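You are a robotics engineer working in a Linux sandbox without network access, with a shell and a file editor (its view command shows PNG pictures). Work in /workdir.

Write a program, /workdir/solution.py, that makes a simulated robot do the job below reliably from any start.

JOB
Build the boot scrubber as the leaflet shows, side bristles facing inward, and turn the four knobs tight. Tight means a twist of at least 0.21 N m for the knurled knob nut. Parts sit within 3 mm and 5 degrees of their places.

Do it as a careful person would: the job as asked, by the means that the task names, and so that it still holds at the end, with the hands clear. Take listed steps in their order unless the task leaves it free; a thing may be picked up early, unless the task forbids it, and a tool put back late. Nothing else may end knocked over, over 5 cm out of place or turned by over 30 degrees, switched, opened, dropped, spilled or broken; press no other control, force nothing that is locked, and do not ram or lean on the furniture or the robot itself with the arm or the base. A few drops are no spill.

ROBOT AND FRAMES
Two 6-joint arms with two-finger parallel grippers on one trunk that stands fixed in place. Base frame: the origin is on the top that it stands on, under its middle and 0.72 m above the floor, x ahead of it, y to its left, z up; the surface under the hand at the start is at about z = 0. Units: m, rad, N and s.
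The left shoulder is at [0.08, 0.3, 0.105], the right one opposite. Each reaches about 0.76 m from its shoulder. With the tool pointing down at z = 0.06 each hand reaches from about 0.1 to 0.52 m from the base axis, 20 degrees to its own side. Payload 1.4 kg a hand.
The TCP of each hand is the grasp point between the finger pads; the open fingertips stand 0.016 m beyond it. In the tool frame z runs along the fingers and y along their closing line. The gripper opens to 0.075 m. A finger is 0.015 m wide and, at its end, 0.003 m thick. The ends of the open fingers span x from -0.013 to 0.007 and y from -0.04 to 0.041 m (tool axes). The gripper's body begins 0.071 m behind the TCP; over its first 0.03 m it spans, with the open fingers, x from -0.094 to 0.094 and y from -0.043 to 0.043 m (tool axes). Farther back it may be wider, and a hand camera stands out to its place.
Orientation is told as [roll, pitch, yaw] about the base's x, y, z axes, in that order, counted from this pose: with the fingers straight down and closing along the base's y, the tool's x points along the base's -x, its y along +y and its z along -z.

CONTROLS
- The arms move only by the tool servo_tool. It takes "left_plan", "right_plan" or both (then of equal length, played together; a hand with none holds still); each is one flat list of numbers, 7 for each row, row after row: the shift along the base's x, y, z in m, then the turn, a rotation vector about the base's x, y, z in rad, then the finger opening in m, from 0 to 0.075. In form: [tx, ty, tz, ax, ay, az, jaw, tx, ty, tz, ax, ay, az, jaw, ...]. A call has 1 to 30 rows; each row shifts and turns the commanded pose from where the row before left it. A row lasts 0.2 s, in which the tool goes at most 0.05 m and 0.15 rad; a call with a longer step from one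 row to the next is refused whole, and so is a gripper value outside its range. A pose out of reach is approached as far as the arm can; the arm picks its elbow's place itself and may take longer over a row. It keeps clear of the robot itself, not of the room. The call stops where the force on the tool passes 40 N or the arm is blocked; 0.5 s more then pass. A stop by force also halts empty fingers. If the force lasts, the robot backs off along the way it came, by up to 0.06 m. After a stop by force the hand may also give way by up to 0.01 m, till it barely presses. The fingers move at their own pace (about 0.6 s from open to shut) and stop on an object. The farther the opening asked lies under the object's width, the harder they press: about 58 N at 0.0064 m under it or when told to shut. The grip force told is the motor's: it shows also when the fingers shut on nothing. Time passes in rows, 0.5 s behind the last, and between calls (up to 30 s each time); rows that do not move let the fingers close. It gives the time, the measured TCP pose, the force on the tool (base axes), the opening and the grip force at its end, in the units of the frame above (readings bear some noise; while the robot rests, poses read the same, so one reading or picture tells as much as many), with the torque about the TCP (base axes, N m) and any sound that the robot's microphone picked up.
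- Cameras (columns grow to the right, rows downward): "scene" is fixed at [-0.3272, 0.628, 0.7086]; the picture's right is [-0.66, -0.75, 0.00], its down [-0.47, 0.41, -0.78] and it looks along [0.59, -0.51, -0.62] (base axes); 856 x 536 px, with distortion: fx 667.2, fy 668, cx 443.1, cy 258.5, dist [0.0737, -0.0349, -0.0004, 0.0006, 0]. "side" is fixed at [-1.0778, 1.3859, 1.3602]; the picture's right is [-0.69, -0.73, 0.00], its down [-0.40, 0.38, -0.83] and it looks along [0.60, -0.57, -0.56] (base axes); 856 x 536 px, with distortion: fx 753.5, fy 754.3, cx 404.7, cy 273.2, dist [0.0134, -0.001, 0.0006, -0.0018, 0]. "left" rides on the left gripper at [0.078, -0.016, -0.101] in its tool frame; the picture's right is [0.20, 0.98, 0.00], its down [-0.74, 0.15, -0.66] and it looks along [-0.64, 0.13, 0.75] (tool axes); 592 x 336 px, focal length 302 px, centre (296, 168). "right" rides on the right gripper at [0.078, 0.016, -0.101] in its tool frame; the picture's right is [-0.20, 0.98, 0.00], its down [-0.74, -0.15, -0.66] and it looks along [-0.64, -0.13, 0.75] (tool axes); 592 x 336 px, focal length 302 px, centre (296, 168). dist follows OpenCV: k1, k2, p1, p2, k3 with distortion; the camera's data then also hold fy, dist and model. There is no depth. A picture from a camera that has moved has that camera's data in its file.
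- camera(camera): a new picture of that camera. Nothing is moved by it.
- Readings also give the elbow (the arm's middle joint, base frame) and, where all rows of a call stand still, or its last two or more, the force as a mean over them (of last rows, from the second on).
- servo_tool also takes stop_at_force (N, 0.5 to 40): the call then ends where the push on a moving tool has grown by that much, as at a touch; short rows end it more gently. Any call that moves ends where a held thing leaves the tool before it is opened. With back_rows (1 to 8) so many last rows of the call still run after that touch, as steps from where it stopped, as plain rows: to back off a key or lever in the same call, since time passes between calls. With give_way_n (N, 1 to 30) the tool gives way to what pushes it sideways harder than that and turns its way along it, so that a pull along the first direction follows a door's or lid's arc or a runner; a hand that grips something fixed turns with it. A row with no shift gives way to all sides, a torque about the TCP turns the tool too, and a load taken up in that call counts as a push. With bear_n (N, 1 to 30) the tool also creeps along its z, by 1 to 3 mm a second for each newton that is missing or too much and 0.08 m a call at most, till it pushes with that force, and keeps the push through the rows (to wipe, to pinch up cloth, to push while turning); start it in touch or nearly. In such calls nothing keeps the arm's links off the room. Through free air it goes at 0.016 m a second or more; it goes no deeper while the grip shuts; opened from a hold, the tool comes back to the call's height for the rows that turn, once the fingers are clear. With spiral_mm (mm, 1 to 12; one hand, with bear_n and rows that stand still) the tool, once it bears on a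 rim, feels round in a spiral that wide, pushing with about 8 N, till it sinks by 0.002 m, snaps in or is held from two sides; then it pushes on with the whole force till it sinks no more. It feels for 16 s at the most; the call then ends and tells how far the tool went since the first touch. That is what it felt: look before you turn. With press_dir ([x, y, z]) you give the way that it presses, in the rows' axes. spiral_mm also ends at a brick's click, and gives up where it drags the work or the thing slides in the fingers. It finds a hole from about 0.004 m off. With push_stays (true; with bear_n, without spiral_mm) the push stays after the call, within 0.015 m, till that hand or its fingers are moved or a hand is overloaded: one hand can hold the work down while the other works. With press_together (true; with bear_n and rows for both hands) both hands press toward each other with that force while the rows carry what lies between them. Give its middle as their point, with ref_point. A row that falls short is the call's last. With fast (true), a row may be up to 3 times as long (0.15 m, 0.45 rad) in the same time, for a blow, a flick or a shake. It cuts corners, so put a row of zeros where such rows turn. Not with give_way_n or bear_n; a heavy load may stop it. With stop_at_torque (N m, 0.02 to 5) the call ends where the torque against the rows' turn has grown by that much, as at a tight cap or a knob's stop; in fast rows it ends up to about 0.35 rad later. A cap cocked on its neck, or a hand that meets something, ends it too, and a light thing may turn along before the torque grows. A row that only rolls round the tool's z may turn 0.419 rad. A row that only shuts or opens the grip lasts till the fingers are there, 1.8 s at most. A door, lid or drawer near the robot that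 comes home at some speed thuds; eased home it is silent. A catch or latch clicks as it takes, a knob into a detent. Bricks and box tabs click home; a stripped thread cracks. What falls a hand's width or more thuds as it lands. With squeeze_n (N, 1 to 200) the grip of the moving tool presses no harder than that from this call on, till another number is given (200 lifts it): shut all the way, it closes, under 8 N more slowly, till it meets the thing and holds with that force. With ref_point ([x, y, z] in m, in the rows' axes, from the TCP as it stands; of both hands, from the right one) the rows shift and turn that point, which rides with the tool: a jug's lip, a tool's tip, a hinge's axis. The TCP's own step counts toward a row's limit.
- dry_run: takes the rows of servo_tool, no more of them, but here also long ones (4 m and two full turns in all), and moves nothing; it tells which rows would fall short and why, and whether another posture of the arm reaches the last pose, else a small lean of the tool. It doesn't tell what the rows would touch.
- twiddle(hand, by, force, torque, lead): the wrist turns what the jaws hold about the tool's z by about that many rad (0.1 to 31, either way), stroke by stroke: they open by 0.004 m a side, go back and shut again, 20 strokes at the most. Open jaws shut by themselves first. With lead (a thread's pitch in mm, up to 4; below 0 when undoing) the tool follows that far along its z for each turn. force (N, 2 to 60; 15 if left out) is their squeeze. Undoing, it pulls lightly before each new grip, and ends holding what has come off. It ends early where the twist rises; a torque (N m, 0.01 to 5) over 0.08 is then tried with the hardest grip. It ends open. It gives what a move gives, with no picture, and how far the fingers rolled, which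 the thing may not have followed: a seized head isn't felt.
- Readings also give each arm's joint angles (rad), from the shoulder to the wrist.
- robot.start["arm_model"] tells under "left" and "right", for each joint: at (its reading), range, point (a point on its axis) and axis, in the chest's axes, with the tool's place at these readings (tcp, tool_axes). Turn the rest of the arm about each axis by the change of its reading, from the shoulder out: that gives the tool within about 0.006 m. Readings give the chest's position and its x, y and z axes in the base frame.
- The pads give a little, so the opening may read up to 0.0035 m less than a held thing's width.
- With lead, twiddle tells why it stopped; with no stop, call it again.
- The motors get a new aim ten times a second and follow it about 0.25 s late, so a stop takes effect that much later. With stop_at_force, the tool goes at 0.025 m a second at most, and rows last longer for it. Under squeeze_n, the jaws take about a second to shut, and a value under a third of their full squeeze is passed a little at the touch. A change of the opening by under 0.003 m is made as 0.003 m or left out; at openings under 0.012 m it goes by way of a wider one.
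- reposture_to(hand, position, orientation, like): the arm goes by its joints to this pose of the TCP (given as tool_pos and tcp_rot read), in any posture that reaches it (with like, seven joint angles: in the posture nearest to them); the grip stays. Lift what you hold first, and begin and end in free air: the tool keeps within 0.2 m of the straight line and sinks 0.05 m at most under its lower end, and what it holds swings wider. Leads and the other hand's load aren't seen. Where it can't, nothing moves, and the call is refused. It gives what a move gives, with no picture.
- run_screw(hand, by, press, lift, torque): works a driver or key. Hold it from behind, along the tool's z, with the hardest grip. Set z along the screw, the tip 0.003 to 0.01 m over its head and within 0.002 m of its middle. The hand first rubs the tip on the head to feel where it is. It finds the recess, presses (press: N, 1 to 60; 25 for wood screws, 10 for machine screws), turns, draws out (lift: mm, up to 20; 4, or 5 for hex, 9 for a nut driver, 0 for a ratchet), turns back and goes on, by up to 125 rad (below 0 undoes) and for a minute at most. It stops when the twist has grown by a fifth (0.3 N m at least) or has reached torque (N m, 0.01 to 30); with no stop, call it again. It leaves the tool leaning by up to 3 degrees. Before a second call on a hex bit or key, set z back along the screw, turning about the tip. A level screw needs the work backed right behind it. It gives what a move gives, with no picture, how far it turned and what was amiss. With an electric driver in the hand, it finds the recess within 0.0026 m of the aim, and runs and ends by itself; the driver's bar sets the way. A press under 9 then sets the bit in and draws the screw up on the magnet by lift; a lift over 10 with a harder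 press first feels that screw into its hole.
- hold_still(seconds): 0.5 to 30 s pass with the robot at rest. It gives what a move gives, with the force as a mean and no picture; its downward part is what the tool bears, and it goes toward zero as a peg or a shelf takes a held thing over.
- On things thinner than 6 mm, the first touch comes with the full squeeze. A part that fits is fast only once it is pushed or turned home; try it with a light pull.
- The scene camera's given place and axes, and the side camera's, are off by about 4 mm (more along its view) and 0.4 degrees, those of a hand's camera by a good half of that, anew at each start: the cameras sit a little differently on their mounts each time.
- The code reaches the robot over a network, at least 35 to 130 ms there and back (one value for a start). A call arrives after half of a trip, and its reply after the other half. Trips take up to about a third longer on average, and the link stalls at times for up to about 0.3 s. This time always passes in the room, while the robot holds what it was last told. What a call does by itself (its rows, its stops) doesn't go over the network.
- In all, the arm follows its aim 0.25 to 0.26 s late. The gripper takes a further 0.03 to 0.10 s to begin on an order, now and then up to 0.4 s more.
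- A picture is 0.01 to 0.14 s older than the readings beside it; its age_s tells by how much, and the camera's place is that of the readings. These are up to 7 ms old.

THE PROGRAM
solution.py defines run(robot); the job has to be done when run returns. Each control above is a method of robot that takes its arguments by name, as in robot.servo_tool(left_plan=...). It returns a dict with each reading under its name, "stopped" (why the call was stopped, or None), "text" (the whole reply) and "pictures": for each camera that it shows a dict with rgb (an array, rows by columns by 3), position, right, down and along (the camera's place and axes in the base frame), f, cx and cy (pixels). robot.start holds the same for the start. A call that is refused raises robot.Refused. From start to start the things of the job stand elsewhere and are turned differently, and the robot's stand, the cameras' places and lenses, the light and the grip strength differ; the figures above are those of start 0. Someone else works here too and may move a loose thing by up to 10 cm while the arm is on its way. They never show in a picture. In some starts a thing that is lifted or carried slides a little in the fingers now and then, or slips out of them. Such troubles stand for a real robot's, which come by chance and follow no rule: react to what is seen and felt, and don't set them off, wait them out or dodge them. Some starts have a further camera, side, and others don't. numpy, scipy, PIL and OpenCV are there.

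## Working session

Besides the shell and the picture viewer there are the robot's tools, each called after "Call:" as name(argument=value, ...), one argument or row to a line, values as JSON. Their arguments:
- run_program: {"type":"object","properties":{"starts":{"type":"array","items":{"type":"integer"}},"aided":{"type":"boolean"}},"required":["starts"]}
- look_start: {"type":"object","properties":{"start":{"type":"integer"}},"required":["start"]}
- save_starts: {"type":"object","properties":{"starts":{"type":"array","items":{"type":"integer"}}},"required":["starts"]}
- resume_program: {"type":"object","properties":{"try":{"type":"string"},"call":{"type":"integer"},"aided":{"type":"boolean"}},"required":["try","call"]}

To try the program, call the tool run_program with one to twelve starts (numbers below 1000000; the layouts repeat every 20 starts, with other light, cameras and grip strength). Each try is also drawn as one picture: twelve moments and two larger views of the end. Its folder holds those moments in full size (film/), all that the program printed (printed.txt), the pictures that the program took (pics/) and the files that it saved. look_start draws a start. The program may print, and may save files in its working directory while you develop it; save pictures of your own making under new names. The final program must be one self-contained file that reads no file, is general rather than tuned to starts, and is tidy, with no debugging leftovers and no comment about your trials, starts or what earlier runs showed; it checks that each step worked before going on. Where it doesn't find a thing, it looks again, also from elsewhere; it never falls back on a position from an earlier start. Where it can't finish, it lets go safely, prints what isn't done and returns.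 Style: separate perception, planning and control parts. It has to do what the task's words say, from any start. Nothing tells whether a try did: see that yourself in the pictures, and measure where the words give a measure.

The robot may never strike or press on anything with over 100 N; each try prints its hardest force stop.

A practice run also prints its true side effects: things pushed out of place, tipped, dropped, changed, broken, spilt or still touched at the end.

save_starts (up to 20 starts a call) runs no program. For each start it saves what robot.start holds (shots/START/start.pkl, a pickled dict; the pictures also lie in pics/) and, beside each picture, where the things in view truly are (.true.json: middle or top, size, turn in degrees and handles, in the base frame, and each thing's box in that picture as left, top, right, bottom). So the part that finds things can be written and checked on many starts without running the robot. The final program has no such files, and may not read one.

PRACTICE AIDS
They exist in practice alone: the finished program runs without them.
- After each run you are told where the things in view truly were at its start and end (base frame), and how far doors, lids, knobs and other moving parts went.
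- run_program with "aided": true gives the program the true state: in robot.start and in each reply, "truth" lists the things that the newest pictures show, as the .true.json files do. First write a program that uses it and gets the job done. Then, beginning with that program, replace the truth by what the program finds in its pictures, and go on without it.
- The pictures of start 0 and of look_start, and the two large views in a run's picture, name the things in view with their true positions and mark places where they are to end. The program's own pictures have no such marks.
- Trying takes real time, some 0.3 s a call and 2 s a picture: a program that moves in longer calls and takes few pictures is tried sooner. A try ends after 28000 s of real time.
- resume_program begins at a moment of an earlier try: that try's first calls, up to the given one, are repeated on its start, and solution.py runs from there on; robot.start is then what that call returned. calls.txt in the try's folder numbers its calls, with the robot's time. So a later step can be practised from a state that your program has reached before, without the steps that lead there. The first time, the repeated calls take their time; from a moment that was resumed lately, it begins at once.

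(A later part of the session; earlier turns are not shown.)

Call:
run_program(
  starts=[78,79,66,77,60,62,63,65,70,76,73,75],
)

```text
start 78: the program ran to its end; ended at 1913 s after 1077 calls; force stops 0; side effects: none; picture: runs/020_start78/film.png
truly, at the start (base frame, m): scrubber base middle [0.325, 0.058, 0.064], turned -90.0 degrees; red sole brush middle [0.28, 0.233, 0.029], turned -90.0 degrees; red sole brush middle [0.28, 0.301, 0.029], turned -90.0 degrees; red sole brush middle [0.28, 0.369, 0.029], turned -90.0 degrees; scraper bar middle [0.28, 0.434, 0.023], turned 0.0 degrees; scraper bar middle [0.28, 0.49, 0.023], turned 0.0 degrees; spacer sleeve middle [0.489, 0.38, 0.021], turned -105.0 degrees; spacer sleeve middle [0.467, 0.338, 0.021], turned -67.0 degrees; spacer sleeve middle [0.505, 0.49, 0.009], turned -88.0 degrees; spacer sleeve middle [0.449, 0.484, 0.021], turned 55.0 degrees; blue side brush middle [0.28, -0.124, 0.025], turned -90.0 degrees; blue side brush middle [0.28, -0.204, 0.025], turned 90.0 degrees; yellow side brush middle [0.28, -0.284, 0.025], turned -90.0 degrees; yellow side brush middle [0.332, -0.432, 0.02], turned -102.0 degrees; knurled knob nut middle [0.428, -0.139, 0.022], turned 115.0 degrees; knurled knob nut middle [0.42, -0.2, 0.022], turned -127.0 degrees
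truly, at the end (base frame, m): scrubber base middle [0.325, 0.058, 0.064], turned -90.0 degrees; red sole brush middle [0.325, 0.058, 0.03], turned -90.0 degrees; red sole brush middle [0.324, 0.108, 0.03], turned -90.0 degrees; red sole brush middle [0.325, 0.008, 0.03], turned -90.0 degrees; scraper bar middle [0.24, 0.058, 0.04], turned -90.0 degrees; scraper bar middle [0.41, 0.058, 0.04], turned -90.0 degrees; spacer sleeve middle [0.241, -0.042, 0.041], turned -46.0 degrees; spacer sleeve middle [0.41, 0.157, 0.042], turned -144.0 degrees; spacer sleeve middle [0.41, -0.042, 0.042], turned 83.0 degrees; spacer sleeve middle [0.239, 0.158, 0.042], turned -4.0 degrees; blue side brush middle [0.324, 0.145, 0.07], turned -90.0 degrees; blue side brush middle [0.325, -0.029, 0.07], turned 90.0 degrees; yellow side brush middle [0.326, 0.145, 0.102], turned -90.0 degrees; yellow side brush middle [0.326, -0.029, 0.102], turned 90.0 degrees; knurled knob nut middle [0.41, 0.158, 0.131], turned -90.0 degrees; knurled knob nut middle [0.24, 0.158, 0.131], turned -90.0 degrees
not where it was seen: knob; trying again
The boot scrubber is built, and its four knobs are tight.

start 79: the program ran to its end; ended at 1894 s after 1004 calls; force stops 0; side effects: none; picture: runs/020_start79/film.png
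truly, at the start (base frame, m): scrubber base middle [0.325, 0.058, 0.064], turned -90.0 degrees; red sole brush middle [0.28, 0.233, 0.029], turned -90.0 degrees; red sole brush middle [0.28, 0.301, 0.029], turned -90.0 degrees; red sole brush middle [0.28, 0.369, 0.029], turned -90.0 degrees; scraper bar middle [0.28, 0.434, 0.023], turned 0.0 degrees; scraper bar middle [0.321, 0.502, 0.023], turned 16.0 degrees; spacer sleeve middle [0.464, 0.316, 0.021], turned 86.0 degrees; spacer sleeve middle [0.473, 0.413, 0.021], turned 106.0 degrees; spacer sleeve middle [0.425, 0.271, 0.021], turned -135.0 degrees; spacer sleeve middle [0.468, 0.515, 0.021], turned 71.0 degrees; blue side brush middle [0.28, -0.124, 0.025], turned -90.0 degrees; blue side brush middle [0.28, -0.204, 0.025], turned 90.0 degrees; yellow side brush middle [0.28, -0.284, 0.025], turned -90.0 degrees; yellow side brush middle [0.44, -0.435, 0.016], turned 85.0 degrees; knurled knob nut middle [0.445, -0.132, 0.022], turned -90.0 degrees; knurled knob nut middle [0.445, -0.202, 0.022], turned -90.0 degrees
truly, at the end (base frame, m): scrubber base middle [0.325, 0.058, 0.064], turned -90.0 degrees; red sole brush middle [0.325, 0.058, 0.03], turned -90.0 degrees; red sole brush middle [0.325, 0.109, 0.03], turned -90.0 degrees; red sole brush middle [0.325, 0.008, 0.03], turned -90.0 degrees; scraper bar middle [0.41, 0.059, 0.04], turned -90.0 degrees; scraper bar middle [0.24, 0.058, 0.04], turned -90.0 degrees; spacer sleeve middle [0.239, 0.158, 0.042], turned 150.0 degrees; spacer sleeve middle [0.241, -0.042, 0.041], turned 24.0 degrees; blue side brush middle [0.324, 0.145, 0.07], turned -90.0 degrees; blue side brush middle [0.325, -0.028, 0.07], turned 90.0 degrees; yellow side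 brush middle [0.325, 0.145, 0.102], turned -90.0 degrees; yellow side brush middle [0.326, -0.028, 0.102], turned 90.0 degrees; knurled knob nut middle [0.41, 0.158, 0.13], turned -4.0 degrees; knurled knob nut middle [0.24, 0.158, 0.131], turned -44.0 degrees; knurled knob nut middle [0.24, -0.042, 0.13], turned -68.0 degrees; knurled knob nut middle [0.41, -0.042, 0.131], turned 31.0 degrees
The boot scrubber is built, and its four knobs are tight.

start 66: the program ran to its end; ended at 1819 s after 999 calls; force stops 1, the hardest at 40 N; side effects: none; picture: runs/020_start66/film.png
truly, at the start (base frame, m): scrubber base middle [0.325, 0.058, 0.064], turned -90.0 degrees; red sole brush middle [0.28, 0.233, 0.029], turned -90.0 degrees; red sole brush middle [0.28, 0.301, 0.029], turned -90.0 degrees; red sole brush middle [0.28, 0.369, 0.029], turned -90.0 degrees; scraper bar middle [0.264, 0.42, 0.023], turned 3.0 degrees; scraper bar middle [0.415, 0.482, 0.023], turned 5.0 degrees; spacer sleeve middle [0.458, 0.244, 0.021], turned -45.0 degrees; spacer sleeve middle [0.479, 0.323, 0.021], turned -35.0 degrees; spacer sleeve middle [0.471, 0.426, 0.021], turned 179.0 degrees; spacer sleeve middle [0.224, 0.49, 0.021], turned -167.0 degrees; blue side brush middle [0.28, -0.124, 0.025], turned -90.0 degrees; blue side brush middle [0.28, -0.204, 0.025], turned 90.0 degrees; yellow side brush middle [0.28, -0.284, 0.025], turned -90.0 degrees; yellow side brush middle [0.247, -0.431, 0.019], turned -96.0 degrees; knurled knob nut middle [0.437, -0.106, 0.022], turned 58.0 degrees; knurled knob nut middle [0.445, -0.202, 0.022], turned -90.0 degrees
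truly, at the end (base frame, m): scrubber base middle [0.325, 0.058, 0.064], turned -90.0 degrees; red sole brush middle [0.325, 0.108, 0.03], turned -90.0 degrees; red sole brush middle [0.324, 0.058, 0.03], turned -90.0 degrees; red sole brush middle [0.324, 0.008, 0.03], turned -90.0 degrees; scraper bar middle [0.239, 0.059, 0.04], turned -90.0 degrees; scraper bar middle [0.409, 0.058, 0.04], turned -90.0 degrees; spacer sleeve middle [0.41, -0.042, 0.041], turned 28.0 degrees; spacer sleeve middle [0.24, -0.041, 0.042], turned 34.0 degrees; spacer sleeve middle [0.41, 0.159, 0.042], turned 149.0 degrees; spacer sleeve middle [0.24, 0.158, 0.042], turned 13.0 degrees; blue side brush middle [0.325, 0.144, 0.07], turned -90.0 degrees; blue side brush middle [0.324, -0.028, 0.07], turned 90.0 degrees; yellow side brush middle [0.325, 0.145, 0.102], turned -90.0 degrees; yellow side brush middle [0.325, -0.027, 0.102], turned 90.0 degrees; knurled knob nut middle [0.41, 0.158, 0.131], turned 73.0 degrees; knurled knob nut middle [0.24, 0.158, 0.131], turned -62.0 degrees
not where it was seen: sleeve; trying again
not where it was seen: yellow side brush; trying again
The boot scrubber is built, and its four knobs are tight.

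start 77: the program ran to its end; ended at 1994 s after 1146 calls; force stops 0; side effects: none; picture: runs/020_start77/film.png
truly, at the start (base frame, m): scrubber base middle [0.325, 0.058, 0.064], turned -90.0 degrees; red sole brush middle [0.28, 0.233, 0.029], turned -90.0 degrees; red sole brush middle [0.28, 0.301, 0.029], turned -90.0 degrees; red sole brush middle [0.374, 0.37, 0.029], turned 90.0 degrees; scraper bar middle [0.203, 0.416, 0.023], turned -180.0 degrees; scraper bar middle [0.271, 0.517, 0.023], turned -146.0 degrees; spacer sleeve middle [0.504, 0.321, 0.009], turned 88.0 degrees; spacer sleeve middle [0.471, 0.471, 0.021], turned -73.0 degrees; spacer sleeve middle [0.422, 0.477, 0.021], turned -23.0 degrees; spacer sleeve middle [0.441, 0.241, 0.021], turned -54.0 degrees; blue side brush middle [0.28, -0.124, 0.025], turned -90.0 degrees; blue side brush middle [0.28, -0.204, 0.025], turned 90.0 degrees; yellow side brush middle [0.28, -0.284, 0.025], turned -90.0 degrees; yellow side brush middle [0.366, -0.438, 0.019], turned -103.0 degrees; knurled knob nut middle [0.438, -0.139, 0.022], turned -105.0 degrees; knurled knob nut middle [0.445, -0.202, 0.022], turned -90.0 degrees
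truly, at the end (base frame, m): scrubber base middle [0.325, 0.058, 0.064], turned -90.0 degrees; red sole brush middle [0.324, 0.109, 0.03], turned -90.0 degrees; red sole brush middle [0.325, 0.058, 0.03], turned -90.0 degrees; red sole brush middle [0.324, 0.008, 0.03], turned 90.0 degrees; scraper bar middle [0.41, 0.058, 0.04], turned 90.0 degrees; scraper bar middle [0.24, 0.059, 0.04], turned 90.0 degrees; spacer sleeve middle [0.24, -0.041, 0.042], turned -6.0 degrees; spacer sleeve middle [0.41, 0.158, 0.042], turned -79.0 degrees; spacer sleeve middle [0.241, 0.158, 0.041], turned -65.0 degrees; blue side brush middle [0.325, 0.144, 0.07], turned -90.0 degrees; blue side brush middle [0.325, -0.028, 0.07], turned 90.0 degrees; yellow side brush middle [0.326, 0.144, 0.102], turned -90.0 degrees; yellow side brush middle [0.326, -0.028, 0.102], turned 90.0 degrees; knurled knob nut middle [0.41, 0.158, 0.131], turned 123.0 degrees; knurled knob nut middle [0.41, -0.042, 0.131], turned -29.0 degrees; knurled knob nut middle [0.24, -0.042, 0.131], turned 45.0 degrees
the left arm was stopped: stopped in row 5 (left hand): the held thing left the tool; the commanded pose is now the measured one; trying again
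the right arm was stopped: stopped in row 5 (right hand): the held thing left the tool; the commanded pose is now the measured one; trying again
not where it was seen: blue side brush; trying again
The boot scrubber is built, and its four knobs are tight.

start 60: the program ran to its end; ended at 1941 s after 1076 calls; force stops 0; side effects: none; picture: runs/020_start60/film.png
truly, at the start (base frame, m): scrubber base middle [0.325, 0.058, 0.064], turned -90.0 degrees; red sole brush middle [0.28, 0.233, 0.029], turned -90.0 degrees; red sole brush middle [0.28, 0.301, 0.029], turned -90.0 degrees; red sole brush middle [0.28, 0.369, 0.029], turned -90.0 degrees; scraper bar middle [0.28, 0.434, 0.023], turned 0.0 degrees; scraper bar middle [0.28, 0.49, 0.023], turned 0.0 degrees; spacer sleeve middle [0.509, 0.372, 0.009], turned 93.0 degrees; spacer sleeve middle [0.507, 0.333, 0.009], turned -98.0 degrees; spacer sleeve middle [0.416, 0.376, 0.021], turned 26.0 degrees; spacer sleeve middle [0.457, 0.503, 0.021], turned -119.0 degrees; blue side brush middle [0.28, -0.124, 0.025], turned -90.0 degrees; blue side brush middle [0.28, -0.204, 0.025], turned 90.0 degrees; yellow side brush middle [0.28, -0.284, 0.025], turned -90.0 degrees; yellow side brush middle [0.28, -0.364, 0.025], turned 90.0 degrees; knurled knob nut middle [0.445, -0.132, 0.022], turned -90.0 degrees; knurled knob nut middle [0.445, -0.202, 0.022], turned -90.0 degrees
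truly, at the end (base frame, m): scrubber base middle [0.325, 0.058, 0.064], turned -90.0 degrees; red sole brush middle [0.325, 0.108, 0.03], turned -90.0 degrees; red sole brush middle [0.324, 0.008, 0.03], turned -90.0 degrees; red sole brush middle [0.325, 0.058, 0.03], turned -90.0 degrees; scraper bar middle [0.24, 0.059, 0.04], turned -90.0 degrees; scraper bar middle [0.41, 0.058, 0.04], turned -90.0 degrees; spacer sleeve middle [0.24, -0.042, 0.042], turned 7.0 degrees; spacer sleeve middle [0.409, -0.042, 0.042], turned 124.0 degrees; spacer sleeve middle [0.24, 0.158, 0.042], turned -62.0 degrees; spacer sleeve middle [0.41, 0.158, 0.042], turned 47.0 degrees; blue side brush middle [0.324, 0.145, 0.07], turned -90.0 degrees; blue side brush middle [0.324, -0.028, 0.07], turned 90.0 degrees; yellow side brush middle [0.326, 0.144, 0.102], turned -90.0 degrees; yellow side brush middle [0.325, -0.028, 0.102], turned 90.0 degrees; knurled knob nut middle [0.41, -0.042, 0.131], turned -30.0 degrees; knurled knob nut middle [0.24, -0.042, 0.131], turned -59.0 degrees
not where it was seen: blue side brush; trying again
the base isn't where it was; trying again
The boot scrubber is built, and its four knobs are tight.

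start 62: the program ran to its end; ended at 2103 s after 1237 calls; force stops 0; side effects: none; picture: runs/020_start62/film.png
truly, at the start (base frame, m): scrubber base middle [0.325, 0.058, 0.064], turned -90.0 degrees; red sole brush middle [0.28, 0.233, 0.029], turned -90.0 degrees; red sole brush middle [0.28, 0.301, 0.029], turned -90.0 degrees; red sole brush middle [0.28, 0.369, 0.029], turned -90.0 degrees; scraper bar middle [0.28, 0.434, 0.023], turned 0.0 degrees; scraper bar middle [0.239, 0.494, 0.023], turned 171.0 degrees; spacer sleeve middle [0.445, 0.243, 0.021], turned -90.0 degrees; spacer sleeve middle [0.477, 0.43, 0.021], turned -166.0 degrees; spacer sleeve middle [0.445, 0.482, 0.021], turned 34.0 degrees; spacer sleeve middle [0.417, 0.389, 0.021], turned 116.0 degrees; blue side brush middle [0.28, -0.124, 0.025], turned -90.0 degrees; blue side brush middle [0.28, -0.204, 0.025], turned 90.0 degrees; yellow side brush middle [0.28, -0.284, 0.025], turned -90.0 degrees; yellow side brush middle [0.28, -0.364, 0.025], turned 90.0 degrees; knurled knob nut middle [0.423, -0.119, 0.022], turned 163.0 degrees; knurled knob nut middle [0.445, -0.202, 0.022], turned -90.0 degrees
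truly, at the end (base frame, m): scrubber base middle [0.325, 0.058, 0.064], turned -90.0 degrees; red sole brush middle [0.324, 0.108, 0.03], turned -90.0 degrees; red sole brush middle [0.324, 0.058, 0.03], turned -90.0 degrees; red sole brush middle [0.325, 0.008, 0.03], turned -90.0 degrees; scraper bar middle [0.409, 0.058, 0.04], turned -90.0 degrees; scraper bar middle [0.24, 0.059, 0.04], turned 90.0 degrees; spacer sleeve middle [0.41, -0.043, 0.042], turned -137.0 degrees; spacer sleeve middle [0.239, -0.042, 0.042], turned -111.0 degrees; spacer sleeve middle [0.41, 0.158, 0.042], turned -13.0 degrees; spacer sleeve middle [0.241, 0.158, 0.042], turned 26.0 degrees; blue side brush middle [0.326, 0.143, 0.07], turned -90.0 degrees; blue side brush middle [0.324, -0.028, 0.07], turned 90.0 degrees; yellow side brush middle [0.326, 0.144, 0.102], turned -90.0 degrees; yellow side brush middle [0.325, -0.028, 0.102], turned 90.0 degrees; knurled knob nut middle [0.41, 0.158, 0.131], turned 30.0 degrees; knurled knob nut middle [0.24, -0.042, 0.131], turned -5.0 degrees
the red sole brush isn't down on its seat; trying again
not where it was seen: scraper bar; trying again
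the right arm was stopped: stopped in row 5 (right hand): the held thing left the tool; the commanded pose is now the measured one; trying again
not where it was seen: knob; trying again
the knob doesn't go on; trying again
The boot scrubber is built, and its four knobs are tight.

start 63: the program ran to its end; ended at 1907 s after 1074 calls; force stops 0; side effects: none; picture: runs/020_start63/film.png
truly, at the start (base frame, m): scrubber base middle [0.325, 0.058, 0.064], turned -90.0 degrees; red sole brush middle [0.28, 0.233, 0.029], turned -90.0 degrees; red sole brush middle [0.28, 0.301, 0.029], turned -90.0 degrees; red sole brush middle [0.28, 0.369, 0.029], turned -90.0 degrees; scraper bar middle [0.28, 0.434, 0.023], turned 0.0 degrees; scraper bar middle [0.28, 0.49, 0.023], turned 0.0 degrees; spacer sleeve middle [0.411, 0.313, 0.021], turned 9.0 degrees; spacer sleeve middle [0.462, 0.486, 0.021], turned -3.0 degrees; spacer sleeve middle [0.485, 0.338, 0.021], turned 168.0 degrees; spacer sleeve middle [0.416, 0.253, 0.021], turned -20.0 degrees; blue side brush middle [0.28, -0.124, 0.025], turned -90.0 degrees; blue side brush middle [0.28, -0.204, 0.025], turned 90.0 degrees; yellow side brush middle [0.28, -0.284, 0.025], turned -90.0 degrees; yellow side brush middle [0.28, -0.364, 0.025], turned 90.0 degrees; knurled knob nut middle [0.452, -0.104, 0.022], turned 147.0 degrees; knurled knob nut middle [0.445, -0.202, 0.022], turned -90.0 degrees
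truly, at the end (base frame, m): scrubber base middle [0.325, 0.058, 0.064], turned -90.0 degrees; red sole brush middle [0.324, 0.007, 0.03], turned -90.0 degrees; red sole brush middle [0.324, 0.058, 0.03], turned -90.0 degrees; red sole brush middle [0.325, 0.108, 0.03], turned -90.0 degrees; scraper bar middle [0.41, 0.059, 0.04], turned -90.0 degrees; scraper bar middle [0.24, 0.059, 0.04], turned -90.0 degrees; spacer sleeve middle [0.239, 0.158, 0.042], turned -8.0 degrees; spacer sleeve middle [0.41, -0.042, 0.042], turned 56.0 degrees; spacer sleeve middle [0.24, -0.042, 0.042], turned -115.0 degrees; spacer sleeve middle [0.409, 0.158, 0.041], turned -27.0 degrees; blue side brush middle [0.325, 0.145, 0.07], turned -90.0 degrees; blue side brush middle [0.325, -0.028, 0.07], turned 90.0 degrees; yellow side brush middle [0.325, 0.144, 0.102], turned -90.0 degrees; yellow side brush middle [0.325, -0.029, 0.102], turned 90.0 degrees; knurled knob nut middle [0.41, 0.158, 0.13], turned 176.0 degrees; knurled knob nut middle [0.24, 0.158, 0.131], turned 1.0 degrees
the left arm was stopped: out of reach; trying again
The boot scrubber is built, and its four knobs are tight.

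start 65: the program ran to its end; ended at 1796 s after 987 calls; force stops 0; side effects: none; picture: runs/020_start65/film.png
truly, at the start (base frame, m): scrubber base middle [0.325, 0.058, 0.064], turned -90.0 degrees; red sole brush middle [0.28, 0.233, 0.029], turned -90.0 degrees; red sole brush middle [0.28, 0.301, 0.029], turned -90.0 degrees; red sole brush middle [0.28, 0.369, 0.029], turned -90.0 degrees; scraper bar middle [0.28, 0.434, 0.023], turned 0.0 degrees; scraper bar middle [0.28, 0.49, 0.023], turned 0.0 degrees; spacer sleeve middle [0.419, 0.266, 0.021], turned 1.0 degrees; spacer sleeve middle [0.445, 0.303, 0.021], turned -90.0 degrees; spacer sleeve middle [0.47, 0.484, 0.021], turned -43.0 degrees; spacer sleeve middle [0.45, 0.405, 0.021], turned 129.0 degrees; blue side brush middle [0.28, -0.124, 0.025], turned -90.0 degrees; blue side brush middle [0.258, -0.199, 0.025], turned -95.0 degrees; yellow side brush middle [0.28, -0.284, 0.025], turned -90.0 degrees; yellow side brush middle [0.37, -0.432, 0.023], turned -3.0 degrees; knurled knob nut middle [0.445, -0.132, 0.022], turned -90.0 degrees; knurled knob nut middle [0.44, -0.191, 0.022], turned 176.0 degrees
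truly, at the end (base frame, m): scrubber base middle [0.325, 0.058, 0.064], turned -90.0 degrees; red sole brush middle [0.325, 0.057, 0.03], turned -90.0 degrees; red sole brush middle [0.325, 0.108, 0.03], turned -90.0 degrees; red sole brush middle [0.325, 0.008, 0.03], turned -90.0 degrees; scraper bar middle [0.41, 0.058, 0.04], turned -90.0 degrees; scraper bar middle [0.24, 0.058, 0.04], turned -90.0 degrees; spacer sleeve middle [0.239, -0.042, 0.042], turned 92.0 degrees; spacer sleeve middle [0.41, 0.158, 0.041], turned -73.0 degrees; spacer sleeve middle [0.409, -0.042, 0.042], turned 19.0 degrees; spacer sleeve middle [0.24, 0.158, 0.041], turned 38.0 degrees; blue side brush middle [0.325, 0.144, 0.069], turned -90.0 degrees; blue side brush middle [0.325, -0.028, 0.07], turned 90.0 degrees; yellow side brush middle [0.325, 0.144, 0.101], turned -90.0 degrees; yellow side brush middle [0.325, -0.028, 0.102], turned 90.0 degrees; knurled knob nut middle [0.24, 0.158, 0.13], turned 53.0 degrees; knurled knob nut middle [0.24, -0.042, 0.131], turned -162.0 degrees
The boot scrubber is built, and its four knobs are tight.

start 70: the program ran to its end; ended at 1766 s after 943 calls; force stops 0; side effects: none; picture: runs/020_start70/film.png
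truly, at the start (base frame, m): scrubber base middle [0.325, 0.058, 0.064], turned -90.0 degrees; red sole brush middle [0.28, 0.233, 0.029], turned -90.0 degrees; red sole brush middle [0.28, 0.301, 0.029], turned -90.0 degrees; red sole brush middle [0.28, 0.369, 0.029], turned -90.0 degrees; scraper bar middle [0.262, 0.431, 0.023], turned -175.0 degrees; scraper bar middle [0.28, 0.49, 0.023], turned 0.0 degrees; spacer sleeve middle [0.482, 0.314, 0.021], turned -14.0 degrees; spacer sleeve middle [0.464, 0.492, 0.021], turned -13.0 degrees; spacer sleeve middle [0.418, 0.326, 0.021], turned 44.0 degrees; spacer sleeve middle [0.449, 0.219, 0.021], turned 65.0 degrees; blue side brush middle [0.28, -0.124, 0.025], turned -90.0 degrees; blue side brush middle [0.28, -0.204, 0.025], turned 90.0 degrees; yellow side brush middle [0.28, -0.284, 0.025], turned -90.0 degrees; yellow side brush middle [0.28, -0.364, 0.025], turned 90.0 degrees; knurled knob nut middle [0.442, -0.117, 0.022], turned 169.0 degrees; knurled knob nut middle [0.445, -0.202, 0.022], turned -90.0 degrees
truly, at the end (base frame, m): scrubber base middle [0.325, 0.058, 0.064], turned -90.0 degrees; red sole brush middle [0.325, 0.108, 0.03], turned -90.0 degrees; red sole brush middle [0.324, 0.059, 0.03], turned -90.0 degrees; red sole brush middle [0.324, 0.008, 0.03], turned -90.0 degrees; scraper bar middle [0.41, 0.058, 0.04], turned 90.0 degrees; scraper bar middle [0.239, 0.058, 0.04], turned -90.0 degrees; spacer sleeve middle [0.409, -0.042, 0.042], turned -31.0 degrees; spacer sleeve middle [0.41, 0.158, 0.042], turned 154.0 degrees; spacer sleeve middle [0.24, 0.158, 0.041], turned -16.0 degrees; spacer sleeve middle [0.24, -0.042, 0.042], turned 141.0 degrees; blue side brush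 middle [0.324, 0.144, 0.07], turned -90.0 degrees; blue side brush middle [0.325, -0.028, 0.07], turned 90.0 degrees; yellow side brush middle [0.325, 0.144, 0.102], turned -90.0 degrees; yellow side brush middle [0.325, -0.028, 0.102], turned 90.0 degrees; knurled knob nut middle [0.41, 0.158, 0.131], turned -171.0 degrees; knurled knob nut middle [0.41, -0.042, 0.131], turned 24.0 degrees
The boot scrubber is built, and its four knobs are tight.

start 76: the program ran to its end; ended at 1773 s after 975 calls; force stops 0; side effects: none; picture: runs/020_start76/film.png
truly, at the start (base frame, m): scrubber base middle [0.375, 0.058, 0.064], turned -90.0 degrees; red sole brush middle [0.33, 0.233, 0.029], turned -90.0 degrees; red sole brush middle [0.33, 0.301, 0.029], turned -90.0 degrees; red sole brush middle [0.33, 0.369, 0.029], turned -90.0 degrees; scraper bar middle [0.33, 0.434, 0.023], turned 0.0 degrees; scraper bar middle [0.33, 0.49, 0.023], turned 0.0 degrees; spacer sleeve middle [0.495, 0.243, 0.021], turned -90.0 degrees; spacer sleeve middle [0.526, 0.465, 0.021], turned -115.0 degrees; spacer sleeve middle [0.469, 0.323, 0.021], turned 144.0 degrees; spacer sleeve middle [0.533, 0.315, 0.021], turned -2.0 degrees; blue side brush middle [0.33, -0.124, 0.025], turned -90.0 degrees; blue side brush middle [0.33, -0.204, 0.025], turned 90.0 degrees; yellow side brush middle [0.33, -0.284, 0.025], turned -90.0 degrees; yellow side brush middle [0.33, -0.364, 0.025], turned 90.0 degrees; knurled knob nut middle [0.487, -0.106, 0.022], turned -54.0 degrees; knurled knob nut middle [0.494, -0.18, 0.022], turned -75.0 degrees
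truly, at the end (base frame, m): scrubber base middle [0.375, 0.058, 0.064], turned -90.0 degrees; red sole brush middle [0.375, 0.108, 0.03], turned -90.0 degrees; red sole brush middle [0.375, 0.008, 0.03], turned -90.0 degrees; red sole brush middle [0.375, 0.058, 0.03], turned -90.0 degrees; scraper bar middle [0.29, 0.057, 0.04], turned -90.0 degrees; scraper bar middle [0.459, 0.059, 0.04], turned -90.0 degrees; spacer sleeve middle [0.46, 0.159, 0.042], turned -150.0 degrees; spacer sleeve middle [0.29, -0.042, 0.042], turned -145.0 degrees; spacer sleeve middle [0.29, 0.159, 0.042], turned 69.0 degrees; spacer sleeve middle [0.459, -0.042, 0.042], turned -5.0 degrees; blue side brush middle [0.374, 0.144, 0.07], turned -90.0 degrees; blue side brush middle [0.374, -0.028, 0.07], turned 90.0 degrees; yellow side brush middle [0.374, 0.145, 0.102], turned -90.0 degrees; yellow side brush middle [0.374, -0.028, 0.102], turned 90.0 degrees; knurled knob nut middle [0.46, 0.158, 0.131], turned 111.0 degrees; knurled knob nut middle [0.29, 0.158, 0.131], turned -66.0 degrees
The boot scrubber is built, and its four knobs are tight.

start 73: the program ran to its end; ended at 1917 s after 1047 calls; force stops 0; side effects: none; picture: runs/020_start73/film.png
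truly, at the start (base frame, m): scrubber base middle [0.325, 0.058, 0.064], turned -90.0 degrees; red sole brush middle [0.28, 0.233, 0.029], turned -90.0 degrees; red sole brush middle [0.28, 0.301, 0.029], turned -90.0 degrees; red sole brush middle [0.28, 0.369, 0.029], turned -90.0 degrees; scraper bar middle [0.28, 0.434, 0.023], turned 0.0 degrees; scraper bar middle [0.193, 0.511, 0.023], turned 6.0 degrees; spacer sleeve middle [0.511, 0.381, 0.009], turned 90.0 degrees; spacer sleeve middle [0.42, 0.254, 0.021], turned 111.0 degrees; spacer sleeve middle [0.423, 0.35, 0.021], turned 106.0 degrees; spacer sleeve middle [0.381, 0.476, 0.021], turned 78.0 degrees; blue side brush middle [0.28, -0.124, 0.025], turned -90.0 degrees; blue side brush middle [0.28, -0.204, 0.025], turned 90.0 degrees; yellow side brush middle [0.28, -0.284, 0.025], turned -90.0 degrees; yellow side brush middle [0.255, -0.398, 0.025], turned 61.0 degrees; knurled knob nut middle [0.421, -0.141, 0.022], turned -5.0 degrees; knurled knob nut middle [0.445, -0.202, 0.022], turned -90.0 degrees
truly, at the end (base frame, m): scrubber base middle [0.325, 0.058, 0.064], turned -90.0 degrees; red sole brush middle [0.325, 0.008, 0.03], turned -90.0 degrees; red sole brush middle [0.324, 0.058, 0.03], turned -90.0 degrees; red sole brush middle [0.325, 0.109, 0.03], turned -90.0 degrees; scraper bar middle [0.239, 0.059, 0.04], turned -90.0 degrees; scraper bar middle [0.41, 0.058, 0.04], turned -90.0 degrees; spacer sleeve middle [0.41, -0.042, 0.042], turned -158.0 degrees; spacer sleeve middle [0.24, 0.159, 0.042], turned 27.0 degrees; spacer sleeve middle [0.24, -0.042, 0.042], turned -179.0 degrees; spacer sleeve middle [0.41, 0.158, 0.042], turned 32.0 degrees; blue side brush middle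 [0.324, 0.145, 0.07], turned -90.0 degrees; blue side brush middle [0.325, -0.028, 0.07], turned 90.0 degrees; yellow side brush middle [0.326, 0.144, 0.102], turned -90.0 degrees; yellow side brush middle [0.325, -0.029, 0.102], turned 90.0 degrees; knurled knob nut middle [0.41, -0.042, 0.131], turned -3.0 degrees; knurled knob nut middle [0.24, 0.158, 0.131], turned 0.0 degrees
the left arm was stopped: stopped in row 5 (left hand): the held thing left the tool; the commanded pose is now the measured one; trying again
the left arm was stopped: stopped in row 4 (left hand): the held thing left the tool; the commanded pose is now the measured one; trying again
The boot scrubber is built, and its four knobs are tight.

start 75: the program ran to its end; ended at 1964 s after 1080 calls; force stops 0; side effects: none; picture: runs/020_start75/film.png
truly, at the start (base frame, m): scrubber base middle [0.325, 0.058, 0.064], turned -90.0 degrees; red sole brush middle [0.268, 0.228, 0.029], turned -89.0 degrees; red sole brush middle [0.268, 0.296, 0.029], turned -89.0 degrees; red sole brush middle [0.267, 0.364, 0.029], turned -89.0 degrees; scraper bar middle [0.266, 0.429, 0.023], turned 1.0 degrees; scraper bar middle [0.217, 0.548, 0.007], turned 2.0 degrees; spacer sleeve middle [0.425, 0.26, 0.021], turned 160.0 degrees; spacer sleeve middle [0.505, 0.462, 0.009], turned -90.0 degrees; spacer sleeve middle [0.413, 0.333, 0.021], turned -94.0 degrees; spacer sleeve middle [0.435, 0.51, 0.021], turned -169.0 degrees; blue side brush middle [0.272, -0.129, 0.025], turned -89.0 degrees; blue side brush middle [0.273, -0.209, 0.025], turned 91.0 degrees; yellow side brush middle [0.274, -0.289, 0.025], turned -89.0 degrees; yellow side brush middle [0.216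, -0.454, 0.019], turned -77.0 degrees; knurled knob nut middle [0.434, -0.109, 0.022], turned 10.0 degrees; knurled knob nut middle [0.438, -0.205, 0.022], turned -89.0 degrees
truly, at the end (base frame, m): scrubber base middle [0.325, 0.058, 0.064], turned -90.0 degrees; red sole brush middle [0.324, 0.108, 0.03], turned -90.0 degrees; red sole brush middle [0.324, 0.058, 0.03], turned -90.0 degrees; red sole brush middle [0.325, 0.008, 0.03], turned -90.0 degrees; scraper bar middle [0.24, 0.058, 0.04], turned -90.0 degrees; scraper bar middle [0.41, 0.059, 0.04], turned -90.0 degrees; spacer sleeve middle [0.41, 0.158, 0.042], turned 146.0 degrees; spacer sleeve middle [0.41, -0.042, 0.042], turned 158.0 degrees; spacer sleeve middle [0.24, 0.158, 0.042], turned -99.0 degrees; spacer sleeve middle [0.241, -0.042, 0.041], turned 141.0 degrees; blue side brush middle [0.325, 0.144, 0.07], turned -90.0 degrees; blue side brush middle [0.325, -0.029, 0.07], turned 90.0 degrees; yellow side brush middle [0.324, 0.145, 0.102], turned -90.0 degrees; yellow side brush middle [0.325, -0.029, 0.102], turned 90.0 degrees; knurled knob nut middle [0.41, 0.158, 0.131], turned -58.0 degrees; knurled knob nut middle [0.24, 0.158, 0.131], turned 1.0 degrees
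The boot scrubber is built, and its four knobs are tight.
```

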